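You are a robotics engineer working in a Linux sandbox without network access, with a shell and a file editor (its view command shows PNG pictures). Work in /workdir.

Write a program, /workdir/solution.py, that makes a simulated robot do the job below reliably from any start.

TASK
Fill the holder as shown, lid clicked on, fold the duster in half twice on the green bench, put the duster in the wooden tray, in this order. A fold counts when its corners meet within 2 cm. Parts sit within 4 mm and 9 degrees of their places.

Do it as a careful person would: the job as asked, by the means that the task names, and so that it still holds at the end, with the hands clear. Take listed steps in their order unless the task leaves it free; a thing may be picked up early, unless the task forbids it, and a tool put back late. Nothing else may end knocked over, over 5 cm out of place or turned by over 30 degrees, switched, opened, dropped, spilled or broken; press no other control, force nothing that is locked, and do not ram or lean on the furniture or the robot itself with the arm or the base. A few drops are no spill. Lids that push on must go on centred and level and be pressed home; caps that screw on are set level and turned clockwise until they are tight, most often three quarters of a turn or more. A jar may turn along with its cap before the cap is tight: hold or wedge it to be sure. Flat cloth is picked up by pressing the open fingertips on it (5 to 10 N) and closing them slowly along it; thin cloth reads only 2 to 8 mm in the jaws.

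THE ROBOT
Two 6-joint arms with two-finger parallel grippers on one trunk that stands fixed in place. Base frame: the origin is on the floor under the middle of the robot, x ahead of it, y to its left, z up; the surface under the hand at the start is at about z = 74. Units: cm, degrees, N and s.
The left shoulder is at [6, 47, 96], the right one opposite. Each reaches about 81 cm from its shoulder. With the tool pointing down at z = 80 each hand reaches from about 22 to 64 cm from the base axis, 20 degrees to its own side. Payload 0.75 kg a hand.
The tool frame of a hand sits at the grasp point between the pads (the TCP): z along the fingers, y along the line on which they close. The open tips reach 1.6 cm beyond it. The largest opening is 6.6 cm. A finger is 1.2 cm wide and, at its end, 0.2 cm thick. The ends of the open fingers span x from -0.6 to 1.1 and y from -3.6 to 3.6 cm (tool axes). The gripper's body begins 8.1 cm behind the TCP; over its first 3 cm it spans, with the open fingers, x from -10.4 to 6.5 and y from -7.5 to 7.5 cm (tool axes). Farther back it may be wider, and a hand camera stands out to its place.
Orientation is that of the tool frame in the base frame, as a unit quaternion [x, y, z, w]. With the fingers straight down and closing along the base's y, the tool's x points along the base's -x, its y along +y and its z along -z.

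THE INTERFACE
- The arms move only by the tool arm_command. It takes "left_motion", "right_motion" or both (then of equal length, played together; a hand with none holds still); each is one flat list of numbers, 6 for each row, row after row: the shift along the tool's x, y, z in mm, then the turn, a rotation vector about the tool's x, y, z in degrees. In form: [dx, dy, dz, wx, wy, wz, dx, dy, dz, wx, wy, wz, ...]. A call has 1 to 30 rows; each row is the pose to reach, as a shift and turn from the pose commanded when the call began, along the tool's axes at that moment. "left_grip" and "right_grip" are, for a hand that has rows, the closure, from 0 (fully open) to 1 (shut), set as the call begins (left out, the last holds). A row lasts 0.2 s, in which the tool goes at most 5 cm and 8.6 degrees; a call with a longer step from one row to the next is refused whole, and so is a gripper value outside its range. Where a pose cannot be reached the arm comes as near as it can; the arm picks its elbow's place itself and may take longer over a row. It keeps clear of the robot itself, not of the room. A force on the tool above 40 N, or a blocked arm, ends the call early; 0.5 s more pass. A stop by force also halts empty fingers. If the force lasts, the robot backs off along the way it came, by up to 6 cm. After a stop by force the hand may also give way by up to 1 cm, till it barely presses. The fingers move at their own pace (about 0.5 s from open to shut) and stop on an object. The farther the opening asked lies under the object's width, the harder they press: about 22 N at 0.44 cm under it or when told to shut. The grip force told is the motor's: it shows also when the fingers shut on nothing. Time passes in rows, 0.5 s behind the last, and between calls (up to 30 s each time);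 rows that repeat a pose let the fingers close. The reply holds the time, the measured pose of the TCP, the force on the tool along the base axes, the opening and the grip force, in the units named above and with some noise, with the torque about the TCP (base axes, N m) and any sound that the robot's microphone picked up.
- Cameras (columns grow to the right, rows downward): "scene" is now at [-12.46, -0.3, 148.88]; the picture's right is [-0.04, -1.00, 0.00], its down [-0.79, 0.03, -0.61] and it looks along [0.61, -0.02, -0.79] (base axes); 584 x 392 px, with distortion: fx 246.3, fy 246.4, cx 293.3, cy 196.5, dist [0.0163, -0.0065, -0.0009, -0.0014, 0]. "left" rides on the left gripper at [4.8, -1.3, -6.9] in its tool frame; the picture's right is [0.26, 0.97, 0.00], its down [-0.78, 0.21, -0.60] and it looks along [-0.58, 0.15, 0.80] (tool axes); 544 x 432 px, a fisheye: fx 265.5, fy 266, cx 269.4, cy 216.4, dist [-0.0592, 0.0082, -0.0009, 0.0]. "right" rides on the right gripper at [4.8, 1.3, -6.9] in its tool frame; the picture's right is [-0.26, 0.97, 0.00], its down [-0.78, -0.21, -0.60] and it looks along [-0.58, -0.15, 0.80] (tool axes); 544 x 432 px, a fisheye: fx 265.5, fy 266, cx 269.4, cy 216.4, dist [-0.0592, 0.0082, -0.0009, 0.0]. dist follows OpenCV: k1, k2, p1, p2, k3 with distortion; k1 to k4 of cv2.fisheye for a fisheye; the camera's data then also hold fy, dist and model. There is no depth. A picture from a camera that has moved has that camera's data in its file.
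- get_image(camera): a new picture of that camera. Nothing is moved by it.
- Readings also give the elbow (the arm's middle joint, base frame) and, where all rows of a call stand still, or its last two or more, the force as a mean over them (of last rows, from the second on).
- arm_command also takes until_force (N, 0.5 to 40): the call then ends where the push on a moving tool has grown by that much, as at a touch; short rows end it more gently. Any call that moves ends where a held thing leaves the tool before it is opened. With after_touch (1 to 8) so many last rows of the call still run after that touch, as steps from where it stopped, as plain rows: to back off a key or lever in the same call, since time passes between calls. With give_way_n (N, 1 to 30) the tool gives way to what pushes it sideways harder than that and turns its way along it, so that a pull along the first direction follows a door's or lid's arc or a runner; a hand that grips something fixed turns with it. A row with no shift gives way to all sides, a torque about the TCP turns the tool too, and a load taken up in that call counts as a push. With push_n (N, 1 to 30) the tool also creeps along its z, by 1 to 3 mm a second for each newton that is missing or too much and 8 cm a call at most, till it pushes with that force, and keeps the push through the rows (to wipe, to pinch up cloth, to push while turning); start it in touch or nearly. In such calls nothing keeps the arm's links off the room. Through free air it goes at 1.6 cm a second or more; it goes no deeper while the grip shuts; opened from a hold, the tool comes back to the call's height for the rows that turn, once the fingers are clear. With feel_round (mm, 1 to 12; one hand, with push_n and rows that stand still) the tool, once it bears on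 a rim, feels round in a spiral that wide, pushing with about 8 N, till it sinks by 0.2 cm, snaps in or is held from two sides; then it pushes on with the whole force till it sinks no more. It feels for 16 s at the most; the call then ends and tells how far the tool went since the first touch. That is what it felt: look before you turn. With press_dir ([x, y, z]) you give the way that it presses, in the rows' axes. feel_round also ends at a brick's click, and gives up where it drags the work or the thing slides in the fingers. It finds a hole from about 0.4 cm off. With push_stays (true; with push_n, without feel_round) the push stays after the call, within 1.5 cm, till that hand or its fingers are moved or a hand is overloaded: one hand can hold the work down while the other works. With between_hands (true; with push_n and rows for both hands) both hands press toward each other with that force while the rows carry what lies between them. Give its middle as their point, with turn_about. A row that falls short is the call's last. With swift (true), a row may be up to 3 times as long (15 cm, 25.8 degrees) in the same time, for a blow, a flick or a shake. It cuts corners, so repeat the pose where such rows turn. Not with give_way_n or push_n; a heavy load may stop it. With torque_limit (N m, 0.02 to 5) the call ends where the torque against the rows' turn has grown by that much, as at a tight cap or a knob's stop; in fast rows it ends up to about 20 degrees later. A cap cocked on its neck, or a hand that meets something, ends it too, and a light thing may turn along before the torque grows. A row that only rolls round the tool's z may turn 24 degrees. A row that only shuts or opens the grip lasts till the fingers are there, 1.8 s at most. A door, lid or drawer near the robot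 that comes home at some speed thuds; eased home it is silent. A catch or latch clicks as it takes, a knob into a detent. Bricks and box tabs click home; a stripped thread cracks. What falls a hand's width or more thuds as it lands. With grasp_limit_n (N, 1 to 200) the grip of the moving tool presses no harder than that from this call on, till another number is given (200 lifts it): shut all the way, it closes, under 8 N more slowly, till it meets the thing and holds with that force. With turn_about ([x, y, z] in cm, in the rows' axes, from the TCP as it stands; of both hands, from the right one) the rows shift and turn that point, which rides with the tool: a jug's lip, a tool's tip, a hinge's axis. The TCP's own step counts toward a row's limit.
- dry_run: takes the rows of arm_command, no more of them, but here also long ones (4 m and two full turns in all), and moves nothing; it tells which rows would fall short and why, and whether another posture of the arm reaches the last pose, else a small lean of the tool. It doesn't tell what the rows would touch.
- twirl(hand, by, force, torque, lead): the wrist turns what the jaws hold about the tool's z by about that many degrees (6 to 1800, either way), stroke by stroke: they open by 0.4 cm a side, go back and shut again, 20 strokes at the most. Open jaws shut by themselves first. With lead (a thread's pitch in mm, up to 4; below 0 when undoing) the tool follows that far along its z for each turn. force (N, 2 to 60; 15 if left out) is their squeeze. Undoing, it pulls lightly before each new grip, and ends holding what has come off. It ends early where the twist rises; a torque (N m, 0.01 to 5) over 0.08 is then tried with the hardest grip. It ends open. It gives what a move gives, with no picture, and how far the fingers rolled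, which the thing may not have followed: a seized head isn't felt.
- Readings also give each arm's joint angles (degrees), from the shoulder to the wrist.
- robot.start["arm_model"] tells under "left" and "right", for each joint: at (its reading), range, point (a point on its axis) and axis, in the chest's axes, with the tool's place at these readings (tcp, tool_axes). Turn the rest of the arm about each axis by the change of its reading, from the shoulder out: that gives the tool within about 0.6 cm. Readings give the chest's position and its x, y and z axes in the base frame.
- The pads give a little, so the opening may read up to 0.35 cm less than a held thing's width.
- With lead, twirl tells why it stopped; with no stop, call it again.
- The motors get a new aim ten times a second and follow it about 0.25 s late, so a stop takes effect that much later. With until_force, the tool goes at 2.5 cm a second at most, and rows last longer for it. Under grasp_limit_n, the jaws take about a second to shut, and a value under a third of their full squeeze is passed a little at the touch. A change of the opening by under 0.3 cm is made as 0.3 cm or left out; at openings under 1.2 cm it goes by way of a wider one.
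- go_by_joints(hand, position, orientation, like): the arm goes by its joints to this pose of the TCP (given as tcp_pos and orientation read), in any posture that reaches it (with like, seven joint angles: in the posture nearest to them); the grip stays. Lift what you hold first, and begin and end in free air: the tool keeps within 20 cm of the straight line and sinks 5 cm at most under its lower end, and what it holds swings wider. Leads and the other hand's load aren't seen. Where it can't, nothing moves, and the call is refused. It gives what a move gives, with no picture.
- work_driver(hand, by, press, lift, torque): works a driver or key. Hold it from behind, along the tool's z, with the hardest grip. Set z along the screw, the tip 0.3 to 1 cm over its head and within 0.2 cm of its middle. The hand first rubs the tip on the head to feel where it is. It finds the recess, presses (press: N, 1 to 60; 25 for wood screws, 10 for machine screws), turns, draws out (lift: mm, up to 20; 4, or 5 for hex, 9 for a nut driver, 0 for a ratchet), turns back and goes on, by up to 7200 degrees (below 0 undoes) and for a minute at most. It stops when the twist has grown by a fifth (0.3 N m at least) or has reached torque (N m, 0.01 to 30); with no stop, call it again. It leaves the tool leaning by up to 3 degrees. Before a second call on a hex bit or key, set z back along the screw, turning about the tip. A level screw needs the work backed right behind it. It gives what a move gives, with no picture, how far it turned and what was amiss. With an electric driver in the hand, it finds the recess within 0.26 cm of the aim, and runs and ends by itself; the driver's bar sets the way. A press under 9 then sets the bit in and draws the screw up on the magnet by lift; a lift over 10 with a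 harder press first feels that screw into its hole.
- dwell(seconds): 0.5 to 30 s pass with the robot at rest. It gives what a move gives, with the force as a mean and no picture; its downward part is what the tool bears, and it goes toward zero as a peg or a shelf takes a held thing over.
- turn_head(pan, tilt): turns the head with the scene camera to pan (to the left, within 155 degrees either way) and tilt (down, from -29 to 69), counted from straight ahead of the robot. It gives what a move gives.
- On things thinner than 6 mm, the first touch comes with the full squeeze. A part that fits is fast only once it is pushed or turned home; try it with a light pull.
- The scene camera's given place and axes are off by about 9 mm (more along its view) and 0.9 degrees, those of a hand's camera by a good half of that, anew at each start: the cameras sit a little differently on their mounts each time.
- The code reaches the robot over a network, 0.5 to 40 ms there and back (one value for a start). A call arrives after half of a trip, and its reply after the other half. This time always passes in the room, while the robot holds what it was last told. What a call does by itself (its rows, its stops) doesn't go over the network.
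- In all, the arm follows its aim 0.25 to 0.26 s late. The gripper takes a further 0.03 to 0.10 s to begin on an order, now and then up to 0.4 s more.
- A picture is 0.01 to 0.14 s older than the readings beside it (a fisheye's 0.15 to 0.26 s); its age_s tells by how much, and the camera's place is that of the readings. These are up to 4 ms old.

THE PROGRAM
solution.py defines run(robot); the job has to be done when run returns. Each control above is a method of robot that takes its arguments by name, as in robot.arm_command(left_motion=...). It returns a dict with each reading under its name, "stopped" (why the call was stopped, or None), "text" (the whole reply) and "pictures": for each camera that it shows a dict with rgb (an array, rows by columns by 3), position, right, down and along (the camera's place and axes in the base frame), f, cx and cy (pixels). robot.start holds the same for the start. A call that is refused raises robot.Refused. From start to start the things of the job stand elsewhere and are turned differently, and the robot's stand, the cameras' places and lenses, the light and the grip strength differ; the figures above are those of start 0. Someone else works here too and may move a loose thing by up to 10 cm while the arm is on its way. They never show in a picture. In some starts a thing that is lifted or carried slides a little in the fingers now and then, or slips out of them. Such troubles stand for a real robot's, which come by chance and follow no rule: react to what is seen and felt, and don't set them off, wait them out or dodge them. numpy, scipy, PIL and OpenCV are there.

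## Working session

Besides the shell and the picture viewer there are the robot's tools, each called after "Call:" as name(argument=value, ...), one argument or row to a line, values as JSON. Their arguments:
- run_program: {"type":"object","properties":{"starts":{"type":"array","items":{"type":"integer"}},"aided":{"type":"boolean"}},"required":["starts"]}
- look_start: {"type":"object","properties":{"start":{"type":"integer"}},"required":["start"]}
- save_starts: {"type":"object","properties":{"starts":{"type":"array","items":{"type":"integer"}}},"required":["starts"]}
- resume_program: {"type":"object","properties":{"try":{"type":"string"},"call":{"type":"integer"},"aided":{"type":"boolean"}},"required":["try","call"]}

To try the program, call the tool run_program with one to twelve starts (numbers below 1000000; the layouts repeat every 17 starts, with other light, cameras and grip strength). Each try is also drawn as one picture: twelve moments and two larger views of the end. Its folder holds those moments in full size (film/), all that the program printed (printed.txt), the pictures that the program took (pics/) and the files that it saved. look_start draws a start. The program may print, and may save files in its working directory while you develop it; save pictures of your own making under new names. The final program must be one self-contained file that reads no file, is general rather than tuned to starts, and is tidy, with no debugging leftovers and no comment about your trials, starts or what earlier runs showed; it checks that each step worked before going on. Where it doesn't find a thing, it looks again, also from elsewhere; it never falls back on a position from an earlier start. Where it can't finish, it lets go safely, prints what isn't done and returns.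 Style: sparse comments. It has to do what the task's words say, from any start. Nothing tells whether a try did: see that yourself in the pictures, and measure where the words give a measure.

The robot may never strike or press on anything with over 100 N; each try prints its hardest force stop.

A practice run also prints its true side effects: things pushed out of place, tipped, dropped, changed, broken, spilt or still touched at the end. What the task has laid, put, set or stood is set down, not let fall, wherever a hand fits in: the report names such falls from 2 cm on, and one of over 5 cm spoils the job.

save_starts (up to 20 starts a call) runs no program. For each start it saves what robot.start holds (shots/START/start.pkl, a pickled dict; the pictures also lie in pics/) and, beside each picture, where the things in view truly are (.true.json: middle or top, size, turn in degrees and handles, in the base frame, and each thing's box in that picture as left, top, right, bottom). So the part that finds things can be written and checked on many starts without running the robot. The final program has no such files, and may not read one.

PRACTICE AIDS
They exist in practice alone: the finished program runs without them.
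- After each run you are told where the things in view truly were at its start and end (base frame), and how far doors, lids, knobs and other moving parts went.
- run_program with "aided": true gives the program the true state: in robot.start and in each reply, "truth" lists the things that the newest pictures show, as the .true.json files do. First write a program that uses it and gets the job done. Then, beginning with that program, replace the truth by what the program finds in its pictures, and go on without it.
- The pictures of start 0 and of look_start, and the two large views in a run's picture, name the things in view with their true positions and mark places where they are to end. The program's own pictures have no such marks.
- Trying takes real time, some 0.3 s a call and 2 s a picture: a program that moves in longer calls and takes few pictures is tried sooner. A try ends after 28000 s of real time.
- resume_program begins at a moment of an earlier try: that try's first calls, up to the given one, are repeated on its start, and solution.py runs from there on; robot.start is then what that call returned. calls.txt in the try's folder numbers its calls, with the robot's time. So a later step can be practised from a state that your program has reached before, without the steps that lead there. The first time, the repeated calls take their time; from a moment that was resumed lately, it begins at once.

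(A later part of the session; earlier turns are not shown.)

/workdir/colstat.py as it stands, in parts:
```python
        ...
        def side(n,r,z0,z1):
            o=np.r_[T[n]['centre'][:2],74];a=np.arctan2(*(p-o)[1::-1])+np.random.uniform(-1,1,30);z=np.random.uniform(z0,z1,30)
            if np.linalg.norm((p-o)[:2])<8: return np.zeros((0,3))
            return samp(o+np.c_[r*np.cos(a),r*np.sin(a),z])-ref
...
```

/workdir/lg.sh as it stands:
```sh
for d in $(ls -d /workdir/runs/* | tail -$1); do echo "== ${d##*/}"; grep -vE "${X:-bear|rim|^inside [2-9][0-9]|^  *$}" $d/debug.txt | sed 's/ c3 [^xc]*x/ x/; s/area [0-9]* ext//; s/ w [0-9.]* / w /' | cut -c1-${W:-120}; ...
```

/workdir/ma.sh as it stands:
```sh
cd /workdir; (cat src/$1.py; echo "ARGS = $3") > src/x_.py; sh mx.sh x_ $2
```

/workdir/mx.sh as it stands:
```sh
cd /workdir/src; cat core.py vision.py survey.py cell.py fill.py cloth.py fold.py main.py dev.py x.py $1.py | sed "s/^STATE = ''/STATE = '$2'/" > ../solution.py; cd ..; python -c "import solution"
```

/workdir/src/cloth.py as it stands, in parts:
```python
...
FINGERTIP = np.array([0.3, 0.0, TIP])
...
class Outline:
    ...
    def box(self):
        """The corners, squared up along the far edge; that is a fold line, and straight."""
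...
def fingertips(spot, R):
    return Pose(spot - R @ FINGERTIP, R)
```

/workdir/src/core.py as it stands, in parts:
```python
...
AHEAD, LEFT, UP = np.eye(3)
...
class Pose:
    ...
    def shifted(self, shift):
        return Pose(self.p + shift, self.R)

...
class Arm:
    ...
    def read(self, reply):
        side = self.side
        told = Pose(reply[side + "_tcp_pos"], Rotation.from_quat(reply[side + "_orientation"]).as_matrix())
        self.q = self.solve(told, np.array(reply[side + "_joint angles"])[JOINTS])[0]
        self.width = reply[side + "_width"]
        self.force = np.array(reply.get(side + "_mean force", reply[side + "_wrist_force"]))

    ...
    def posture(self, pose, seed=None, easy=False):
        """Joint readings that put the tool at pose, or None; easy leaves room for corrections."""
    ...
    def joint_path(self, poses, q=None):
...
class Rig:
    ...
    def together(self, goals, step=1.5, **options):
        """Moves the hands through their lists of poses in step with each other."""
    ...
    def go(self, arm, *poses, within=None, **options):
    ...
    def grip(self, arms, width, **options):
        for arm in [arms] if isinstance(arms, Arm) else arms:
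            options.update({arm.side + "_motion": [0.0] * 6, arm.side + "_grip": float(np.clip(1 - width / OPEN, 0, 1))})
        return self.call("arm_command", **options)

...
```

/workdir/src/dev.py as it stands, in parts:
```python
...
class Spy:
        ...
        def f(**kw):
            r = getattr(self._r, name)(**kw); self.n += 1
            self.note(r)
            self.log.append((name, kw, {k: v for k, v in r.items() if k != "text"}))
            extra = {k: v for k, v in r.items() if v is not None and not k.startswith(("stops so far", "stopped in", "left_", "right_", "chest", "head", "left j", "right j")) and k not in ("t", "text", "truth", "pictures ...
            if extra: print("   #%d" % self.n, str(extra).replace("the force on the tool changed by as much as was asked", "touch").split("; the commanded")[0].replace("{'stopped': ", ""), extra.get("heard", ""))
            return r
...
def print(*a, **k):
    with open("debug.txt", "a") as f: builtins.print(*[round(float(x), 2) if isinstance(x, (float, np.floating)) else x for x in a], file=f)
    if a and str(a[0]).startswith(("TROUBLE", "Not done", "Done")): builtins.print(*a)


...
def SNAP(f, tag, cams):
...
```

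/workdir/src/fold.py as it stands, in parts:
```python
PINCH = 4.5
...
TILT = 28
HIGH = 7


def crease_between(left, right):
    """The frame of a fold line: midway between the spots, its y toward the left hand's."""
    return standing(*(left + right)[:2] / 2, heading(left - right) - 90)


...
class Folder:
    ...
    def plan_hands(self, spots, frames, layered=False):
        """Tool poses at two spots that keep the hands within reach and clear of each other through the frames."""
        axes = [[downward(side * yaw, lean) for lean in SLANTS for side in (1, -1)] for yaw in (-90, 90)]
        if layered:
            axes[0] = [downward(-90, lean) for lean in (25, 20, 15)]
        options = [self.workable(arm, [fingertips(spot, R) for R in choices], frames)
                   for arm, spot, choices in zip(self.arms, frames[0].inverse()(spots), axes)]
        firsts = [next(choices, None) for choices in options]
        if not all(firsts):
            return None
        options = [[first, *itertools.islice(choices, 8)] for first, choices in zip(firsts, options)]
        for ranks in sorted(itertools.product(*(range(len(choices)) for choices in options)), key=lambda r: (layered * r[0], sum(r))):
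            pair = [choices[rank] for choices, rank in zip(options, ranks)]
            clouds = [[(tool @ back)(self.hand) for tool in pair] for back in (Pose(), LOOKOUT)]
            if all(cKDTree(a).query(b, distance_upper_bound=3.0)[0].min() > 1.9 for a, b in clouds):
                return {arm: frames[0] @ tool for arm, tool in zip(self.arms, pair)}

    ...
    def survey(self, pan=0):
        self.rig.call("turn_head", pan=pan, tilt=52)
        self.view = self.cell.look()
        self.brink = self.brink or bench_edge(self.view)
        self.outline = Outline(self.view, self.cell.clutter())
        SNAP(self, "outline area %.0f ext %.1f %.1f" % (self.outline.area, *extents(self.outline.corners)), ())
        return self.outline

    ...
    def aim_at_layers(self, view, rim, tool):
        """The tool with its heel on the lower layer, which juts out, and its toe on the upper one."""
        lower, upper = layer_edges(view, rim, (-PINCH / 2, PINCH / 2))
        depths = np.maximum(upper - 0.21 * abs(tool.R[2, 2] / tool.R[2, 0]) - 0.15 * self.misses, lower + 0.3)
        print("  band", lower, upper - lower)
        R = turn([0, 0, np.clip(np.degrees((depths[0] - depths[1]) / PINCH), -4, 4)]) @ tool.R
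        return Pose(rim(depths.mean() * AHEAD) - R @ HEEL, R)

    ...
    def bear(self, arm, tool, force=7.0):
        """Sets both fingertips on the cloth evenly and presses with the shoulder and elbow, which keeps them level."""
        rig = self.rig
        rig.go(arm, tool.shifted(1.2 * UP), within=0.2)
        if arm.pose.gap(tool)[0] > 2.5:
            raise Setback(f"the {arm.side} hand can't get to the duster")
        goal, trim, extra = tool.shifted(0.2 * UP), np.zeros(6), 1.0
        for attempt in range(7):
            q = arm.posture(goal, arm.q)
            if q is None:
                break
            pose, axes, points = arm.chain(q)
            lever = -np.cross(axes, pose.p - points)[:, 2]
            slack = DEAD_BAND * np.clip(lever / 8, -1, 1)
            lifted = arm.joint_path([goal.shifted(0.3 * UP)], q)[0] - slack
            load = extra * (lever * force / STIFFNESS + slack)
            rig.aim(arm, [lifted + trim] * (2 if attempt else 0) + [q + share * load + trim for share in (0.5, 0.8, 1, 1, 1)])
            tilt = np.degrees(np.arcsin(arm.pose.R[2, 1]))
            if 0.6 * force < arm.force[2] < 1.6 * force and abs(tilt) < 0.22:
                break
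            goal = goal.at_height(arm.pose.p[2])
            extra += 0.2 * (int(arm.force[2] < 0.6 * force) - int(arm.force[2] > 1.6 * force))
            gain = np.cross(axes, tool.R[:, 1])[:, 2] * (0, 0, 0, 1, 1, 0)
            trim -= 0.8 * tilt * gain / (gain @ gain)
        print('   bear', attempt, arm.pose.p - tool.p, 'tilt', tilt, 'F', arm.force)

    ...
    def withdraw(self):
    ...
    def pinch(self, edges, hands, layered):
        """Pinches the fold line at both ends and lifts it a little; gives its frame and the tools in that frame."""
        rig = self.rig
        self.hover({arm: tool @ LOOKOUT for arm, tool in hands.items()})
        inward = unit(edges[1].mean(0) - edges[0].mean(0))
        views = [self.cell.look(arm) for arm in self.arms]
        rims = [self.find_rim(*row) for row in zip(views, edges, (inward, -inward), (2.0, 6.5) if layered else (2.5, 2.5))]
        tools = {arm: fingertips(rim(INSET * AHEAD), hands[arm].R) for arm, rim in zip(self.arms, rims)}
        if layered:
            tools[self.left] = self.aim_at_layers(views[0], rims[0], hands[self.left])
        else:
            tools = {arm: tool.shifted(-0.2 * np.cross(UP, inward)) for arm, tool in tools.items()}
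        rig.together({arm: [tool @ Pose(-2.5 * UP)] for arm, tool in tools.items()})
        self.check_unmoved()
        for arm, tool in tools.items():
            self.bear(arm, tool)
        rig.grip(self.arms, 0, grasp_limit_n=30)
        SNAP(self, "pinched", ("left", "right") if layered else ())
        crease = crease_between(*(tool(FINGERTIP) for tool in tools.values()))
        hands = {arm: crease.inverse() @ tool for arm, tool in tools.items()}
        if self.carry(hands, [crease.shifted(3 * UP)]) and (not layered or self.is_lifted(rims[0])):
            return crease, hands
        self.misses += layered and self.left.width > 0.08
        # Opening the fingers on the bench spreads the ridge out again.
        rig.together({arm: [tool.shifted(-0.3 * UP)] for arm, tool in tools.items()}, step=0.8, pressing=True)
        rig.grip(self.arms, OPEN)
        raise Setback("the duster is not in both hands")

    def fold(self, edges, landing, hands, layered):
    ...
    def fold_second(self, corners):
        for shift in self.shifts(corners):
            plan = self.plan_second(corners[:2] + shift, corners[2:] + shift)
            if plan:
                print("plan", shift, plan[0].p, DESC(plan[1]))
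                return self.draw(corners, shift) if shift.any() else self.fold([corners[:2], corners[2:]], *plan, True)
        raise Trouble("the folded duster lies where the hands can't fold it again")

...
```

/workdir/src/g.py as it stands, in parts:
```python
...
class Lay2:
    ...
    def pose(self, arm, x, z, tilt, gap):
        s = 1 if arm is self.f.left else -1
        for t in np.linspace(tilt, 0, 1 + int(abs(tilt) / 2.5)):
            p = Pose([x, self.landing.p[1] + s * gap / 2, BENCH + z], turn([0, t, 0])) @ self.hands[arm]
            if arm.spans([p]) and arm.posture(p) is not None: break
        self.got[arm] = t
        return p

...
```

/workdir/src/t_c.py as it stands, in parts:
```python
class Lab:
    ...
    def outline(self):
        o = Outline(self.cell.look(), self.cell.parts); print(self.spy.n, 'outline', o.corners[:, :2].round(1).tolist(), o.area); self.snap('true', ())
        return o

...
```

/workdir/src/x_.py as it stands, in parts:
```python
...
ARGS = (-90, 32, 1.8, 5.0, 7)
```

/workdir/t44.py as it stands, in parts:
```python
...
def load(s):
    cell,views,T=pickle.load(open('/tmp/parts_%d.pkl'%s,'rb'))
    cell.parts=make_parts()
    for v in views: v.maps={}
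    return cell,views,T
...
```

Call:
run_program(
  starts=[4,8,9,14,2,3,0,13],
  aided=true,
)

```text
start 4: the program ran to its end; ended at 287 s after 135 calls; force stops 0; side effects: none; picture: runs/090_start4/film.png
truly, at the start (base frame, cm): polish tin middle [45.1, 20.2, 76.1], turned 174.0 degrees; lemon oil bottle middle [28.2, 36.7, 78.7], turned 114.0 degrees; round wax brush middle [55.0, 48.4, 79.6], turned 48.0 degrees; pale filler stick middle [42.3, 38.7, 77.1], turned -110.0 degrees; dark filler stick middle [47.3, 27.7, 77.1], turned 65.0 degrees; red lid middle [36.2, 23.6, 74.6], turned 104.0 degrees; duster middle [43.7, -6.0, 74.0], its own corners [[26.7, 12.4, 74.1], [25.7, -22.0, 74.1], [59.9, -23.5, 74.1], [60.7, 10.7, 74.1]], 100% lying open; green bench top [65.0, -3.0, 74.0], turned -90.0 degrees; wooden tray top [55.1, -39.1, 74.5], turned -94.0 degrees
truly, at the end (base frame, cm): polish tin middle [45.1, 20.2, 76.1], turned 174.0 degrees; lemon oil bottle middle [28.2, 36.7, 78.7], turned 114.0 degrees; round wax brush middle [55.0, 48.4, 79.6], turned 48.0 degrees; pale filler stick middle [42.3, 38.7, 77.1], turned -110.0 degrees; dark filler stick middle [47.3, 27.7, 77.1], turned 65.0 degrees; red lid middle [36.2, 23.6, 74.6], turned 104.0 degrees; duster middle [53.0, -38.2, 74.9], its own corners [[45.3, -28.6, 74.6], [47.2, -29.9, 74.9], [45.0, -30.1, 74.7], [45.1, -29.5, 74.7]], 27% lying open; green bench top [65.0, -3.0, 74.0], turned -90.0 degrees; wooden tray top [55.2, -39.1, 74.5], turned -94.0 degrees; wooden tray middle [55.2, -39.1, 75.5], turned -94.0 degrees

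start 8: the program ran to its end; ended at 278 s after 128 calls; force stops 0; side effects: none; picture: runs/090_start8/film.png
truly, at the start (base frame, cm): polish tin middle [40.7, 20.7, 76.1], turned -104.0 degrees; lemon oil bottle middle [41.3, 39.5, 78.7], turned -97.0 degrees; round wax brush middle [49.6, 29.5, 79.6], turned 103.0 degrees; pale filler stick middle [37.8, 32.3, 77.1], turned 117.0 degrees; dark filler stick middle [56.9, 46.0, 77.1], turned -82.0 degrees; red lid middle [29.5, 40.2, 74.6], turned 76.0 degrees; duster middle [47.6, -4.9, 74.0], its own corners [[30.5, 13.4, 74.1], [29.7, -20.9, 74.1], [63.8, -22.4, 74.1], [64.6, 11.8, 74.1]], 100% lying open; green bench top [65.0, -3.0, 74.0], turned -90.0 degrees; wooden tray top [55.9, -43.3, 74.5], turned -63.0 degrees
truly, at the end (base frame, cm): polish tin middle [40.7, 20.7, 76.1], turned -104.0 degrees; lemon oil bottle middle [41.3, 39.5, 78.7], turned -97.0 degrees; round wax brush middle [49.6, 29.5, 79.6], turned 103.0 degrees; pale filler stick middle [37.8, 32.3, 77.1], turned 117.0 degrees; dark filler stick middle [56.9, 46.0, 77.1], turned -82.0 degrees; red lid middle [29.5, 40.2, 74.6], turned 76.0 degrees; duster middle [55.5, -43.0, 74.9], its own corners [[45.0, -37.0, 74.6], [45.0, -38.9, 74.9], [44.9, -39.3, 74.7], [44.9, -38.9, 74.7]], 27% lying open; green bench top [65.0, -3.0, 74.0], turned -90.0 degrees; wooden tray top [55.9, -43.3, 74.5], turned -63.0 degrees; wooden tray middle [55.9, -43.3, 75.5], turned -63.0 degrees

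start 9: the program ran to its end; ended at 295 s after 144 calls; force stops 0; side effects: none; picture: runs/090_start9/film.png
truly, at the start (base frame, cm): polish tin middle [40.1, 29.4, 76.1], turned 36.0 degrees; lemon oil bottle middle [41.5, 17.8, 78.7], turned 180.0 degrees; round wax brush middle [41.0, 39.8, 79.6], turned -85.0 degrees; pale filler stick middle [32.5, 30.5, 77.1], turned -55.0 degrees; dark filler stick middle [47.7, 43.1, 77.1], turned 42.0 degrees; red lid middle [41.7, 47.8, 74.6], turned 80.0 degrees; duster middle [44.3, -3.4, 74.0], its own corners [[25.5, 13.2, 74.1], [28.0, -21.1, 74.1], [62.2, -19.3, 74.1], [59.7, 15.0, 74.1]], 100% lying open; green bench top [65.0, -3.0, 74.0], turned -90.0 degrees; wooden tray top [55.9, -44.2, 74.5], turned -75.0 degrees
truly, at the end (base frame, cm): polish tin middle [40.1, 29.4, 76.1], turned 36.0 degrees; lemon oil bottle middle [41.5, 17.8, 78.7], turned 180.0 degrees; round wax brush middle [41.0, 39.8, 79.6], turned -85.0 degrees; pale filler stick middle [32.5, 30.5, 77.1], turned -55.0 degrees; dark filler stick middle [47.7, 43.1, 77.1], turned 42.0 degrees; red lid middle [41.7, 47.8, 74.6], turned 80.0 degrees; duster middle [35.6, -6.2, 74.4], its own corners [[27.8, 3.2, 74.1], [27.7, 1.0, 74.4], [27.4, 1.2, 74.2], [27.5, 2.2, 74.2]], 27% lying open; green bench top [65.0, -3.0, 74.0], turned -90.0 degrees; wooden tray top [55.9, -44.2, 74.5], turned -75.0 degrees; wooden tray middle [55.9, -44.2, 75.5], turned -75.0 degrees
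TROUBLE the duster does not lie inside the tray

start 14: the program ran to its end; ended at 266 s after 125 calls; force stops 0; side effects: none; picture: runs/090_start14/film.png
truly, at the start (base frame, cm): polish tin middle [42.9, 17.9, 76.1], turned -173.0 degrees; lemon oil bottle middle [39.8, 43.7, 78.7], turned 147.0 degrees; round wax brush middle [44.9, 34.7, 79.6], turned -68.0 degrees; pale filler stick middle [45.1, 24.0, 77.1], turned -115.0 degrees; dark filler stick middle [28.2, 32.2, 77.1], turned -125.0 degrees; red lid middle [37.4, 34.0, 74.6], turned -174.0 degrees; duster middle [47.0, -3.1, 74.0], its own corners [[29.7, 14.9, 74.1], [29.4, -19.5, 74.1], [63.5, -20.3, 74.1], [63.8, 14.0, 74.1]], 100% lying open; green bench top [65.0, -3.0, 74.0], turned -90.0 degrees; wooden tray top [44.2, -36.3, 74.5], turned -78.0 degrees
truly, at the end (base frame, cm): polish tin middle [42.9, 17.9, 76.1], turned -173.0 degrees; lemon oil bottle middle [39.8, 43.7, 78.7], turned 147.0 degrees; round wax brush middle [44.9, 34.7, 79.6], turned -68.0 degrees; pale filler stick middle [45.1, 24.0, 77.1], turned -115.0 degrees; dark filler stick middle [28.2, 32.2, 77.1], turned -125.0 degrees; red lid middle [37.4, 34.0, 74.6], turned -174.0 degrees; duster middle [46.1, -35.9, 74.8], its own corners [[54.4, -27.1, 75.5], [52.8, -27.1, 75.1], [52.5, -26.7, 74.9], [53.1, -26.7, 74.9]], 27% lying open; green bench top [65.0, -3.0, 74.0], turned -90.0 degrees; wooden tray top [44.2, -36.3, 74.5], turned -78.0 degrees; wooden tray middle [44.2, -36.3, 75.5], turned -78.0 degrees
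TROUBLE the folded duster lies where the hand can't draw it into the tray

start 2: the program crashed; ended at 120 s after 51 calls; force stops 0; side effects: none; picture: runs/090_start2/film.png
truly, at the start (base frame, cm): polish tin middle [53.2, 21.0, 76.1], turned 99.0 degrees; lemon oil bottle middle [38.3, 22.6, 78.7], turned 89.0 degrees; round wax brush middle [40.6, 45.1, 79.6], turned -74.0 degrees; pale filler stick middle [47.9, 21.5, 77.1], turned 169.0 degrees; dark filler stick middle [48.9, 38.5, 77.1], turned 12.0 degrees; red lid middle [37.9, 31.0, 74.6], turned 60.0 degrees; duster middle [56.7, -9.5, 74.0], its own corners [[38.9, 8.1, 74.1], [39.5, -26.3, 74.1], [73.6, -26.3, 74.1], [73.1, 8.0, 74.1]], 100% lying open; green bench top [70.0, -8.0, 74.0], turned -90.0 degrees; wooden tray top [47.2, -46.2, 74.5], turned -80.0 degrees
truly, at the end (base frame, cm): polish tin middle [53.2, 21.0, 76.1], turned 99.0 degrees; lemon oil bottle middle [38.3, 22.6, 78.7], turned 89.0 degrees; round wax brush middle [40.6, 45.1, 79.6], turned -74.0 degrees; pale filler stick middle [47.9, 21.5, 77.1], turned 169.0 degrees; dark filler stick middle [48.9, 38.5, 77.1], turned 12.0 degrees; red lid middle [37.9, 31.0, 74.6], turned 60.0 degrees; duster middle [56.7, -9.5, 74.0], its own corners [[38.9, 8.1, 74.1], [39.5, -26.3, 74.1], [73.6, -26.3, 74.1], [73.1, 8.0, 74.1]], 100% lying open; green bench top [70.0, -8.0, 74.0], turned -90.0 degrees; wooden tray top [47.2, -46.2, 74.5], turned -80.0 degrees; wooden tray middle [47.2, -46.2, 75.5], turned -80.0 degrees; leaflet middle [85.9, 28.8, 87.3], turned -77.0 degrees
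Traceback (most recent call last):
  File "solution.py", line 2057, in run
    f.fold_twice(); dump_state(cell, 'f2.pkl')
    ~~~~~~~~~~~~^^
  File "solution.py", line 1914, in fold_twice
    self.fold_second(self.outline.box()) if folds else self.fold_first(self.outline.corners)
                                                       ~~~~~~~~~~~~~~~^^^^^^^^^^^^^^^^^^^^^^
  File "solution.py", line 1851, in fold_first
    self.fold([corners[[0, 3]], corners[[1, 2]]], landing, hands, False)
    ~~~~~~~~~^^^^^^^^^^^^^^^^^^^^^^^^^^^^^^^^^^^^^^^^^^^^^^^^^^^^^^^^^^^
  File "solution.py", line 1827, in fold
    crease, hands = self.pinch(edges, hands, layered)
                    ~~~~~~~~~~^^^^^^^^^^^^^^^^^^^^^^^
  File "solution.py", line 1813, in pinch
    self.bear(arm, tool)
    ~~~~~~~~~^^^^^^^^^^^
  File "solution.py", line 1746, in bear
    print('   bear', attempt, arm.pose.p - tool.p, 'tilt', tilt, 'F', arm.force)
                                                           ^^^^
UnboundLocalError: cannot access local variable 'tilt' where it is not associated with a value

start 3: the program ran to its end; ended at 257 s after 119 calls; force stops 0; side effects: none; picture: runs/090_start3/film.png
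truly, at the start (base frame, cm): polish tin middle [36.4, 29.0, 76.1], turned -5.0 degrees; lemon oil bottle middle [26.7, 48.6, 78.7], turned 24.0 degrees; round wax brush middle [24.7, 40.5, 79.6], turned -137.0 degrees; pale filler stick middle [30.2, 33.5, 77.1], turned -83.0 degrees; dark filler stick middle [39.6, 57.8, 77.1], turned -53.0 degrees; red lid middle [27.3, 26.4, 74.6], turned 106.0 degrees; duster middle [39.9, 1.3, 74.0], its own corners [[20.8, 17.4, 74.1], [24.1, -16.8, 74.1], [58.1, -14.1, 74.1], [54.8, 20.0, 74.1]], 100% lying open; green bench top [60.0, 2.0, 74.0], turned -90.0 degrees; wooden tray middle [47.4, -35.8, 75.5], turned -75.0 degrees
truly, at the end (base frame, cm): polish tin middle [36.4, 29.0, 76.1], turned -5.0 degrees; lemon oil bottle middle [26.7, 48.6, 78.7], turned 24.0 degrees; round wax brush middle [24.7, 40.5, 79.6], turned -137.0 degrees; pale filler stick middle [30.2, 33.5, 77.1], turned -83.0 degrees; dark filler stick middle [39.6, 57.8, 77.1], turned -53.0 degrees; red lid middle [27.3, 26.4, 74.6], turned 106.0 degrees; duster middle [35.5, -5.7, 74.9], its own corners [[27.9, 2.9, 74.1], [27.0, 1.3, 74.3], [27.2, 1.9, 74.2], [27.1, 2.0, 74.1]], 26% lying open; green bench top [60.0, 2.0, 74.0], turned -90.0 degrees; wooden tray top [47.4, -35.8, 74.5], turned -75.0 degrees; wooden tray middle [47.4, -35.8, 75.5], turned -75.0 degrees
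TROUBLE the duster does not lie inside the tray

start 0: the program ran to its end; ended at 344 s after 166 calls; force stops 0; side effects: none; picture: runs/090_start0/film.png
truly, at the start (base frame, cm): polish tin middle [42.6, 28.0, 76.1], turned -127.0 degrees; lemon oil bottle middle [49.0, 45.1, 78.7], turned 162.0 degrees; round wax brush middle [49.6, 22.2, 79.6], turned -173.0 degrees; pale filler stick middle [43.6, 42.2, 77.1], turned 76.0 degrees; dark filler stick middle [29.1, 27.3, 77.1], turned -91.0 degrees; red lid middle [39.0, 18.1, 74.6], turned 103.0 degrees; duster middle [49.1, -3.8, 74.0], its own corners [[31.6, 14.1, 74.1], [31.5, -20.2, 74.1], [65.7, -21.0, 74.1], [65.8, 13.4, 74.1]], 100% lying open; green bench top [65.0, -3.0, 74.0], turned -90.0 degrees; wooden tray top [45.5, -36.4, 74.5], turned -105.0 degrees; wooden tray middle [45.5, -36.4, 75.5], turned -105.0 degrees; leaflet middle [80.7, 25.6, 87.3], turned -107.0 degrees
truly, at the end (base frame, cm): polish tin middle [42.6, 28.0, 76.1], turned -127.0 degrees; lemon oil bottle middle [49.0, 45.1, 78.7], turned 162.0 degrees; round wax brush middle [49.6, 22.2, 79.6], turned -173.0 degrees; pale filler stick middle [43.6, 42.2, 77.1], turned 76.0 degrees; dark filler stick middle [29.1, 27.3, 77.1], turned -91.0 degrees; red lid middle [39.0, 18.1, 74.6], turned 103.0 degrees; duster middle [44.5, -34.8, 74.9], its own corners [[39.0, -24.0, 74.6], [41.7, -24.3, 74.7], [41.3, -23.8, 74.6], [37.3, -25.4, 74.7]], 28% lying open; green bench top [65.0, -3.0, 74.0], turned -90.0 degrees; wooden tray top [45.5, -36.4, 74.5], turned -105.0 degrees; wooden tray middle [45.5, -36.4, 75.5], turned -105.0 degrees

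start 13: the program ran to its end; ended at 272 s after 127 calls; force stops 0; side effects: none; picture: runs/090_start13/film.png
truly, at the start (base frame, cm): polish tin middle [45.0, 33.1, 76.1], turned -153.0 degrees; lemon oil bottle middle [44.9, 61.3, 78.7], turned 135.0 degrees; round wax brush middle [48.6, 40.9, 79.6], turned -35.0 degrees; pale filler stick middle [49.1, 54.9, 77.1], turned -142.0 degrees; dark filler stick middle [36.3, 27.8, 77.1], turned -67.0 degrees; red lid middle [33.7, 49.2, 74.6], turned 39.0 degrees; duster middle [43.5, 4.9, 74.0], its own corners [[26.9, 23.7, 74.1], [25.1, -10.6, 74.1], [59.2, -13.1, 74.1], [61.0, 21.2, 74.1]], 100% lying open; green bench top [65.0, 7.0, 74.0], turned -90.0 degrees; wooden tray top [48.6, -33.5, 74.5], turned -78.0 degrees; wooden tray middle [48.6, -33.5, 75.5], turned -78.0 degrees
truly, at the end (base frame, cm): polish tin middle [45.0, 33.1, 76.1], turned -153.0 degrees; lemon oil bottle middle [44.9, 61.3, 78.7], turned 135.0 degrees; round wax brush middle [48.6, 40.9, 79.6], turned -35.0 degrees; pale filler stick middle [49.1, 54.9, 77.1], turned -142.0 degrees; dark filler stick middle [36.3, 27.8, 77.1], turned -67.0 degrees; red lid middle [33.7, 49.2, 74.6], turned 39.0 degrees; duster middle [47.7, -33.2, 74.8], its own corners [[39.1, -24.9, 74.6], [38.8, -26.5, 74.9], [38.5, -26.6, 74.7], [38.6, -26.5, 74.7]], 28% lying open; green bench top [65.0, 7.0, 74.0], turned -90.0 degrees; wooden tray top [48.6, -33.5, 74.5], turned -78.0 degrees; wooden tray middle [48.6, -33.5, 75.5], turned -78.0 degrees
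```

```bash
cd /workdir; X="bear|rim|^inside [2-9][0-9]|^  *$|pinched|hanging|^holder|^tray|^leaflet|^left|^right|^state|^time|lifted|gripped|c0 -3" sh lg.sh 8
```

```text
== 090_start0
plan [0. 0. 0.] [29.5 -2.5 74. ] [(-92, 0), (88, 0)]
72 outline  17.0 34.1 c3 29.7 15.0 c0 -0.3 0.7 c1-2 -0.3 0.7 c2 -1.2 -34.4
plan [0. 0. 0.] [28.74 -5.   74.  ] [(-1, 25), (-1, 0)]
  band [0.22 0.11] [1.29 1.58]
  SETBACK the duster is not in both hands
   #97 {'left hand out of reach, approached as far as the arm can': 'row 4 (row 4: the arm would meet the other arm; sho
104 outline  17.0 31.3 c3 31.7 15.4 c0 0 0.6 c1-2 0.4 -0.6 c2 -6.0 -29.3
plan [0. 0. 0.] [28.45 -5.   74.  ] [(-11, 25), (-11, 0)]
  band [0.39 0.49] [0. 0.]
139 outline  17.7 15.1 x 1.0 4.4 3.8 y 1.3 3.0 3.2 ALL 5.3
tow [36.19 -5.5  74.  ] [ 8.1  -8.17] [(-96, 0)] -14.78
159 towed x 1.1 3.7 3.2 y 1.9 2.6 2.8 ALL 4.5
166 outline  17.0 15.8 x 1.1 3.7 3.2 y 1.9 2.6 2.9 ALL 4.5
inside 10.25 [-0.21  1.04] -6.32
== 090_start13
plan [0. 0. 0.] [29.5 -2.5 74. ] [(-94, 0), (86, 0)]
67 outline  17.3 34.3 c3 29.0 15.4 c0 -0.4 0.6 c1-2 -0.3 0.5 c2 0.1 -34.3
plan [0. 0. 0.] [29. -5. 74.] [(1, 25), (1, 5)]
  band [0.19 0.19] [1.17 1.44]
103 outline  17.4 16.8 x 0.4 0.2 -0.2 y 1.2 -0.1 0 ALL 1.4
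tow [37.19 -5.88 74.  ] [ 7.96 -8.1 ] [(-92, -6)] 11.17
120 towed x 0.7 0.1 -0.2 y 1.5 0 -0.1 ALL 1.8
127 outline  16.5 17.1 x 0.7 0.2 -0.1 y 1.5 0 -0.1 ALL 1.8
inside 9.56 [ 0.19 -0.21] -4.2
== 090_start14
plan [0. 0. 0.] [29.5 -4.  74. ] [(-91, 0), (89, 0)]
69 outline  17.1 34.6 c3 29.5 13.7 c0 -0.3 0.7 c1-2 -0.5 0.7 c2 1.0 -34.4
plan [0. 0. 0.] [30.02 -5.   74.  ] [(3, 25), (3, 0)]
  band [0.16 0.12] [1.1  1.42]
101 outline  17.6 16.4 x 0.4 0.4 -0.1 y 0.8 0.7 0.3 ALL 0.9
tow [38.19 -6.06 74.  ] [ 8.08 -8.1 ] [(87, 10)] -78.96
118 towed x 0.4 0.2 -0.2 y 1.3 -0.3 -0.7 z 0.7 0.2 0 ALL 2.2
125 outline  17.8 15.7 x 0.5 0.4 -0.1 y 1.2 -0.3 -0.6 z 0.6 0.2 0 ALL 2.0
inside 12.71 [ 2.5  -0.71] -4.17
TROUBLE the folded duster lies where the hand can't draw it into the tray
== 090_start2
plan [0. 0. 0.] [32.5 -5.5 74. ] [(-88, 32), (92, 0)]
== 090_start3
plan [0. 0. 0.] [29.5 -4.  74. ] [(-85, 0), (95, 0)]
67 outline  17.6 34.2 c3 29.6 13.6 c0 -0.7 0.7 c1-2 -0.3 0.6 c2 -1.5 -34.3
plan [0. 0. 0.] [28.62 -5.   74.  ] [(-1, 25), (-1, 0)]
  band [0.2 0.2] [0.96 1.23]
102 outline  17.0 16.6 x 0.8 -0.1 0.1 y 0.9 -0.7 -0.1 ALL 1.8
tow [36.5  -5.81 74.  ] [ 7.42 -7.52] [(-88, -6)] 14.79
  SETBACK the right hand can't reach [ 44. -12.  82.]
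111 outline  17.0 16.6 x 0.8 -0.1 0.1 y 0.9 -0.7 -0.1 ALL 1.8
tow [36.75 -5.81 74.  ] [ 7.1  -7.55] [(-88, -6)] 14.79
  SETBACK the right hand can't reach [ 43.9 -11.8  81.9]
119 outline  17.1 16.4 x 0.8 -0.1 0.1 y 0.9 -0.7 -0.1 ALL 1.8
TROUBLE the duster does not lie inside the tray
== 090_start4
plan [0. 0. 0.] [29.5 -5.5 74. ] [(-92, 0), (88, 0)]
71 outline  17.2 34.1 c3 29.2 12.8 c0 -0.6 0.7 c1-2 -0.3 0.6 c2 -1.5 -34.3
plan [0. 0. 0.] [28.36 -5.   74.  ] [(-1, 25), (-1, 0)]
  band [0.17 0.09] [1.24 1.5 ]
107 outline  16.9 16.5 x -0.1 2.4 0.1 y 0.7 0.1 -0.3 ALL 2.6
tow [36.31 -5.75 74.  ] [ 7.79 -8.05] [(94, 10)] -4.08
128 towed x 0.1 2.1 -0.1 y 0.9 -0.2 -0.6 ALL 2.3
135 outline  16.1 16.9 x 0.1 2.1 -0.1 y 0.9 -0.2 -0.6 ALL 2.3
inside 9.55 [-1.17  0.54] -1.72
== 090_start8
plan [0. 0. 0.] [29.5 -5.5 74. ] [(-92, 0), (88, 0)]
69 outline  17.0 34.5 c3 29.3 11.6 c0 -0.5 0.7 c1-2 -0.2 0.5 c2 -0.5 -34.2
plan [0. 0. 0.] [29.26 -5.   74.  ] [(1, 25), (1, 0)]
  band [0.14 0.18] [1.18 1.41]
102 outline  16.1 17.1 x 0.5 0.2 -0.2 y 1.1 0.1 -0.2 ALL 1.5
tow [37.12 -5.75 74.  ] [ 7.92 -8.36] [(-96, 0)] 27.64
121 towed x 0.8 0 -0.1 y 1.7 -0.1 -0.4 ALL 2.3
128 outline  16.1 17.6 x 0.8 0.1 -0.1 y 1.7 0 -0.4 ALL 2.3
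inside 9.72 [ 0.47 -0.54] -2.28
== 090_start9
plan [0. 0. 0.] [29.5 -5.5 74. ] [(-85, 0), (95, 0)]
67 outline  17.7 34.2 c3 29.7 12.6 c0 -0.6 0.8 c1-2 -0.4 0.7 c2 -1.5 -34.3
plan [0. 0. 0.] [28.5 -5.  74. ] [(0, 25), (0, 0)]
  band [0.12 0.11] [1.09 1.38]
   #75 {'left hand out of reach, approached as far as the arm can': "row 6 (row 6: the arm would meet the robot's body; 
103 outline  16.3 16.8 x 0.3 0.2 -0.1 y 1.0 -1.2 -1.0 ALL 2.2
tow [36.25 -6.12 74.  ] [ 8.52 -8.1 ] [(-89, -6)] 14.9
  SETBACK the folded duster is not in the hand
125 outline  16.0 16.9 x 0.3 0.2 -0.1 y 1.0 -1.2 -1.0 ALL 2.2
tow [35.88 -6.06 74.  ] [ 8.92 -8.15] [(-89, -6)] 14.9
  SETBACK the folded duster is not in the hand
144 outline  16.0 17.0 x 0.3 0.2 -0.1 y 1.0 -1.2 -1.0 ALL 2.2
TROUBLE the duster does not lie inside the tray
```

```bash
cd /workdir; ls runs/090_start9/pics | grep right.png | tail -5; python - <<'EOF'
import cv2, numpy as np, glob
def last(r, cam, idx): 
    fs=sorted(glob.glob('runs/%s/pics/*%s.png'%(r,cam))); return [cv2.imread(fs[i]) for i in idx]
ims=last('090_start9','right',[-4,-3,-2,-1])+last('090_start0','left',[-6,-5,-4])+last('090_start4','left',[-1])
t=[cv2.resize(i[10:290,110:450],None,fx=1.1,fy=1.1) for i in ims]
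cv2.imwrite('pics/a.png', np.vstack([np.hstack(t[:4]),np.hstack(t[4:])]))
EOF
grep -A14 band runs/090_start0/debug.txt | head -14 | cut -c1-330; grep "#75" runs/090_start9/debug.txt
```

```text
111_right.png
130_right.png
141_right.png
152_right.png
161_right.png
  band [0.22 0.11] [1.29 1.58]
   bear 2 [0.01 0.01 0.44] tilt 0.11 F [-0.83  0.96  5.92]
   bear 1 [0.15 0.07 0.09] tilt 0.05 F [ 0.27 -0.24  9.74]
93 pinched c3 31.6 15.0 c0 0 0.6 c1-2 -0.3 0.7 c2 -3.5 -31.8 w 0.0 0.21
  SETBACK the duster is not in both hands
   #97 {'left hand out of reach, approached as far as the arm can': 'row 4 (row 4: the arm would meet the other arm; short by 0.8 cm and 0.0 degrees)'} 
104 outline area 544 ext 17.0 31.3 c3 31.7 15.4 c0 0 0.6 c1-2 0.4 -0.6 c2 -6.0 -29.3
plan [0. 0. 0.] [28.45 -5.   74.  ] [(-11, 25), (-11, 0)]
  rim [28.62  0.57] ends 2 2.08
  rim [44.91 -2.68] ends 2 2.9
  band [0.39 0.49] [0. 0.]
   bear 0 [-0.02 -0.05  0.41] tilt -0.09 F [-0.06 -0.12  7.  ]
   bear 1 [-0.14 -0.24  0.1 ] tilt -0.15 F [-1.03 -1.43  6.02]
125 pinched c3 31.6 14.2 c0 0.1 1.1 c1-2 0.4 -0.5 c2 -6.3 -26.1 w 0.23 0.21
   #75 {'left hand out of reach, approached as far as the arm can': "row 6 (row 6: the arm would meet the robot's body; short by 1.0 cm and 1.0 degrees)"} 
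```

View /workdir/pics/a.png

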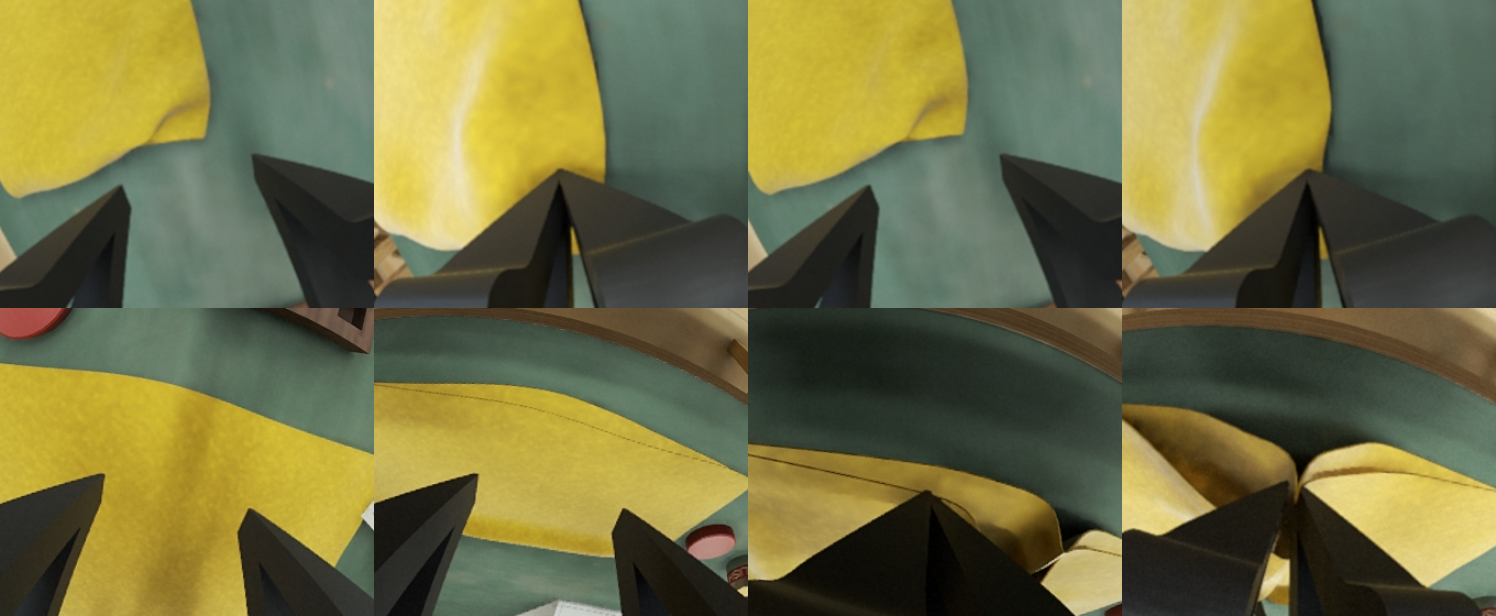

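```bash
cd /workdir; mkdir -p cal; for f in runs/05[5-9]*/filled.pkl runs/06*/filled.pkl runs/09*/filled.pkl; do s=$(echo $f | sed 's/.*start\([0-9]*\).*/\1/'); cp $f cal/$s.pkl; done; ls cal; sed -n 1,60p show.py | head -40; grep -h "^time" runs/090*/debug.txt
```

```text
0.pkl
12.pkl
13.pkl
14.pkl
2.pkl
3.pkl
34.pkl
35.pkl
36.pkl
37.pkl
38.pkl
4.pkl
41.pkl
42.pkl
44.pkl
47.pkl
7.pkl
8.pkl
9.pkl
import sys,pickle,cv2,numpy as np
# show.py rundir cols scale n1 n2 ...  (call numbers of get_image; ranges a-b; optional camera filter cam=left)
d=sys.argv[1];cols=int(sys.argv[2]);sc=float(sys.argv[3]);L=pickle.load(open(d+'/log.pkl','rb'))['log']
ns=[];cam=None
for a in sys.argv[4:]:
    if a.startswith('cam='): cam=a[4:].split(',')
    elif '-' in a: x,y=a.split('-');ns+=range(int(x),min(int(y),len(L))+1)
    else: ns.append(int(a))
o=[]
for n in ns:
    for c,p in L[n-1][2].get('pictures',{}).items():
        if cam and c not in cam: continue
        im=p['rgb'][:,:,::-1]
        if c=='scene': im=cv2.resize(im[80:296,130:402],None,fx=2,fy=2,interpolation=2)
        im=cv2.resize(im,None,fx=sc,fy=sc,interpolation=3 if sc<1 else 2);cv2.putText(im,f'{n} {c}',(3,14),0,.5,(255,255,0),1);o.append(im)
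while len(o)%cols:o.append(o[0]*0)
cv2.imwrite('pics/a.png',np.vstack([np.hstack(o[i:i+cols]) for i in range(0,len(o),cols)]))
time 486.49
time 419.57
time 395.53
time 109.16
time 383.5
time 429.12
time 426.68
time 402.09
```

```bash
cd /workdir; for f in cal/*.pkl; do cp $f states/c$(basename $f); done; python - <<'EOF'
s = open('src/fold.py').read()
s = s.replace('''        else:
            tools = {arm: tool.shifted(-0.2 * np.cross(UP, inward)) for arm, tool in tools.items()}
''', '''            tools[self.right] = fingertips(rims[1](V['far'] * AHEAD), hands[self.right].R)
''')
s = s.replace("HIGH = 7", "HIGH = 7\nV = dict(far=2.35, regrip='', heel=0.35, high=1.0, inset=2.2, raised=0.5, lean=25)")
s = s.replace('''        print("  band", lower, upper - lower)
''', '''        if 'L' in V['regrip']: depths = lower + V['heel']
        print("  band", lower, upper - lower)
''')
s = s.replace('''        crease = crease_between(*(tool(FINGERTIP) for tool in tools.values()))
''', '''        if layered and V['regrip']:
            rig.together({arm: [tool.shifted(V['raised'] * UP)] for arm, tool in tools.items()}, step=0.5)
            for arm, rim, inset in zip(self.arms, rims, (V['inset'], 1.8)):
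                if arm.side[0].upper() in V['regrip']:
                    tools[arm] = fingertips(rim(inset * AHEAD), tools[arm].R)
                    rig.grip(arm, PINCH)
                    rig.go(arm, arm.pose.shifted(1.5 * UP), tools[arm].shifted(2.2 * UP), step=1.0)
                    SNAP(self, "over", (arm.side,))
                    rig.go(arm, tools[arm].shifted(V['high'] * UP), step=1.0, within=0.15)
                    rig.grip(arm, 0, grasp_limit_n=30)
                    SNAP(self, "regrip", (arm.side,))
        crease = crease_between(*(tool(FINGERTIP) for tool in tools.values()))
''')
s = s.replace('''            q = arm.posture(goal, arm.q)
            if q is None:
                break
''', '''            q = arm.joint_path([goal])[0]
''')
s = s.replace("for lean in (25, 20, 15)]", "for lean in (V['lean'], 20, 15)]")
open('src/fold.py', 'w').write(s)
EOF
cat > src/x6.py <<'EOF'

def exp(f):
    V.update(ARGS); f.survey(); f.fold_second(f.outline.box()); f.withdraw(); f.survey()
EOF
sh ma.sh x6 c4 "dict(regrip='L')"
```

```text
(no output)
```

Call:
resume_program(
  try="090_start4",
  call=71,
  aided=true,
)

```text
start 4: the program ran to its end; ended at 245 s after 43 calls; force stops 0; side effects: none; picture: runs/091_start4/film.png
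truly, at the start (base frame, cm): polish tin middle [45.1, 20.2, 76.1], turned 174.0 degrees; lemon oil bottle middle [28.2, 36.7, 78.7], turned 114.0 degrees; round wax brush middle [55.0, 48.4, 79.6], turned 48.0 degrees; pale filler stick middle [42.3, 38.7, 77.1], turned -110.0 degrees; dark filler stick middle [47.3, 27.7, 77.1], turned 65.0 degrees; red lid middle [36.2, 23.6, 74.6], turned 104.0 degrees; duster middle [43.7, -6.0, 74.0], its own corners [[26.7, 12.4, 74.1], [25.7, -22.0, 74.1], [59.9, -23.5, 74.1], [60.7, 10.7, 74.1]], 100% lying open; green bench top [65.0, -3.0, 74.0], turned -90.0 degrees; wooden tray top [55.1, -39.1, 74.5], turned -94.0 degrees
truly, at the end (base frame, cm): polish tin middle [45.1, 20.2, 76.1], turned 174.0 degrees; lemon oil bottle middle [28.2, 36.7, 78.7], turned 114.0 degrees; round wax brush middle [55.0, 48.4, 79.6], turned 48.0 degrees; pale filler stick middle [42.3, 38.7, 77.1], turned -110.0 degrees; dark filler stick middle [47.3, 27.7, 77.1], turned 65.0 degrees; red lid middle [36.2, 23.6, 74.6], turned 104.0 degrees; duster middle [35.1, -5.6, 74.7], its own corners [[27.4, 3.3, 74.1], [27.4, 2.5, 74.4], [26.5, 1.6, 74.2], [26.6, 1.8, 74.2]], 27% lying open; green bench top [65.0, -3.0, 74.0], turned -90.0 degrees; wooden tray top [55.1, -39.1, 74.5], turned -94.0 degrees; wooden tray middle [55.1, -39.1, 75.5], turned -94.0 degrees
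```

```bash
cd /workdir; X=xxx sh lg.sh 1; ls runs/091*/pics | grep left.png | tail -6; python - <<'EOF'
import cv2, numpy as np, glob
fs=sorted(glob.glob('runs/091*/pics/*left.png'))[-5:]+sorted(glob.glob('runs/091*/pics/*right.png'))[-1:]
t=[cv2.resize(cv2.imread(i)[10:290,110:450],None,fx=1.3,fy=1.3) for i in fs]
cv2.imwrite('pics/a.png', np.vstack([np.hstack(t[:3]),np.hstack(t[3:])]))
EOF
```

```text
== 091_start4
2 outline  17.1 34.2 c3 29.2 12.8 c0 -0.6 0.7 c1-2 -0.3 0.6 c2 -1.5 -34.3
plan [0. 0. 0.] [28.36 -5.   74.  ] [(-1, 25), (-1, 0)]
  rim [27.63 -4.32] ends 2 0.95
  rim [44.67 -4.79] ends 2 0.41
  band [0.17 0.08] [1.24 1.51]
   bear 1 [-0.06  0.    0.4 ] tilt -0.03 F [-0.74  0.52  5.75]
   bear 1 [-0.01  0.04  0.14] tilt -0.03 F [-0.92 -1.27  7.36]
21 pinched c3 28.9 10.9 c0 0.2 1.2 c1-2 -0.1 0.6 c2 -1.6 -30.2 w 0.19
25 over c3 30.6 12.2 c0 0.2 0.9 c1-2 -0.1 0.6 c2 -2.1 -32.9
29 regrip c3 29.2 11.2 c0 -0.6 0.1 c1-2 -0.2 0.5 c2 -1.6 -30.6
  lifted 0.02
34 hanging x 0 -1.6 -1.2 y 1.1 0.1 -0.9 z 0.5 0.9 -0.1 ALL 2.4 w 0.19
43 outline  16.5 16.5 x 0.8 0.8 -0.1 y 1.5 0.7 -0.2 ALL 1.9
101_left.png
114_left.png
120_left.png
124_left.png
126_left.png
```

View /workdir/pics/a.png

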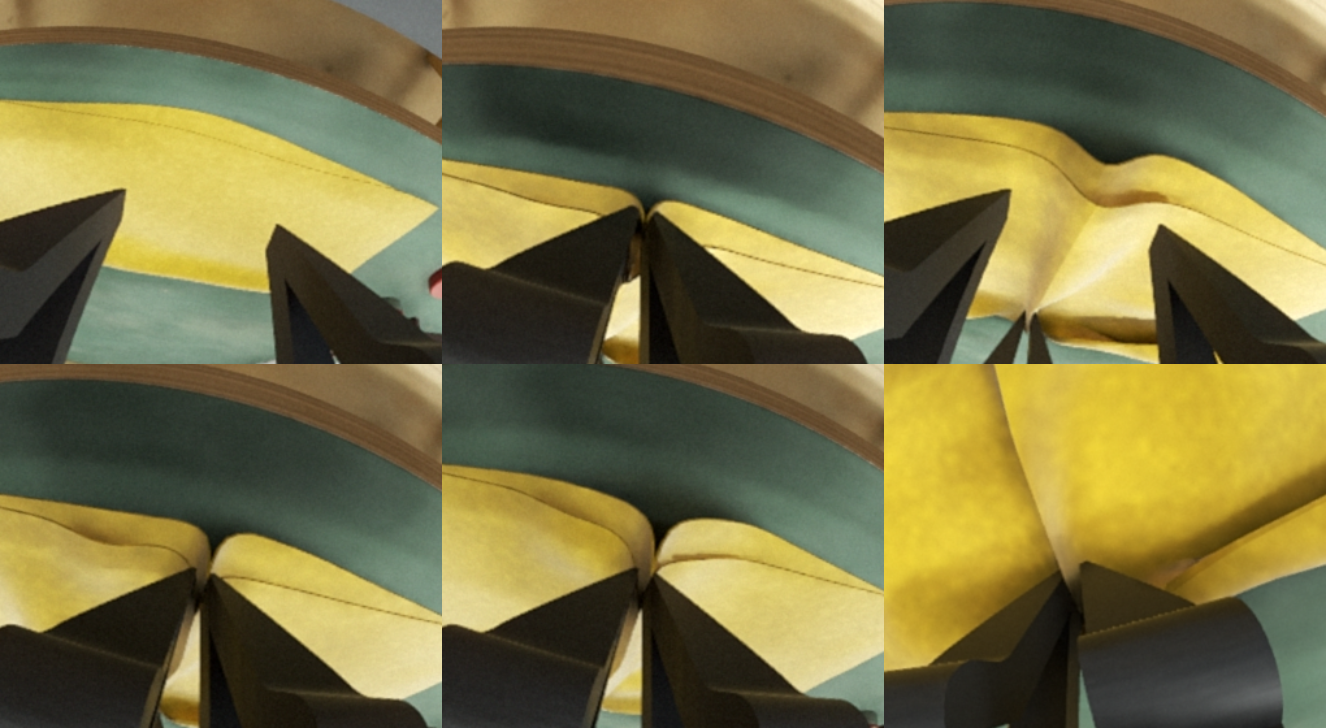

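```bash
cd /workdir; cat > t53.py <<'EOF'
import cv2, numpy as np, pickle, sys, re
o=[]
cam=sys.argv[1]; tag=sys.argv[2]
for r in sys.argv[3:]:
    a,b=r.split('_'); d='runs/%s_start%s'%(a,b)
    T=open(d+'/debug.txt').read().split('\n')
    ns=[int(l.split()[0]) for l in T if ' %s '%tag in l]
    n=ns[1] if tag=='pinched' and len(ns)>1 else ns[0]
    res=[l for l in T if 'outline' in l and 'ALL' in l]
    L=pickle.load(open(d+'/log.pkl','rb'))['log']
    for k in range(n-1,0,-1):
        P=L[k][2].get('pictures',{})
        if cam in P: break
    im=np.ascontiguousarray(P[cam]['rgb'][0:300,70:480,::-1]); im=cv2.resize(im,None,fx=.9,fy=.9)
    cv2.putText(im,r+' '+(re.sub('.* x ','',res[0]) if res else ''),(3,14),0,.42,(255,0,0),1); o.append(im)
o+=[o[0]*0]*(-len(o)%4)
cv2.imwrite('pics/a.png',np.vstack([np.hstack(o[i:i+4]) for i in range(0,len(o),4)]))
EOF
python t53.py right pinched 068_4 090_9 090_4 090_8 090_3 068_3 090_13 068_14 090_14 068_8 068_2 068_9
```

```text
(no output)
```

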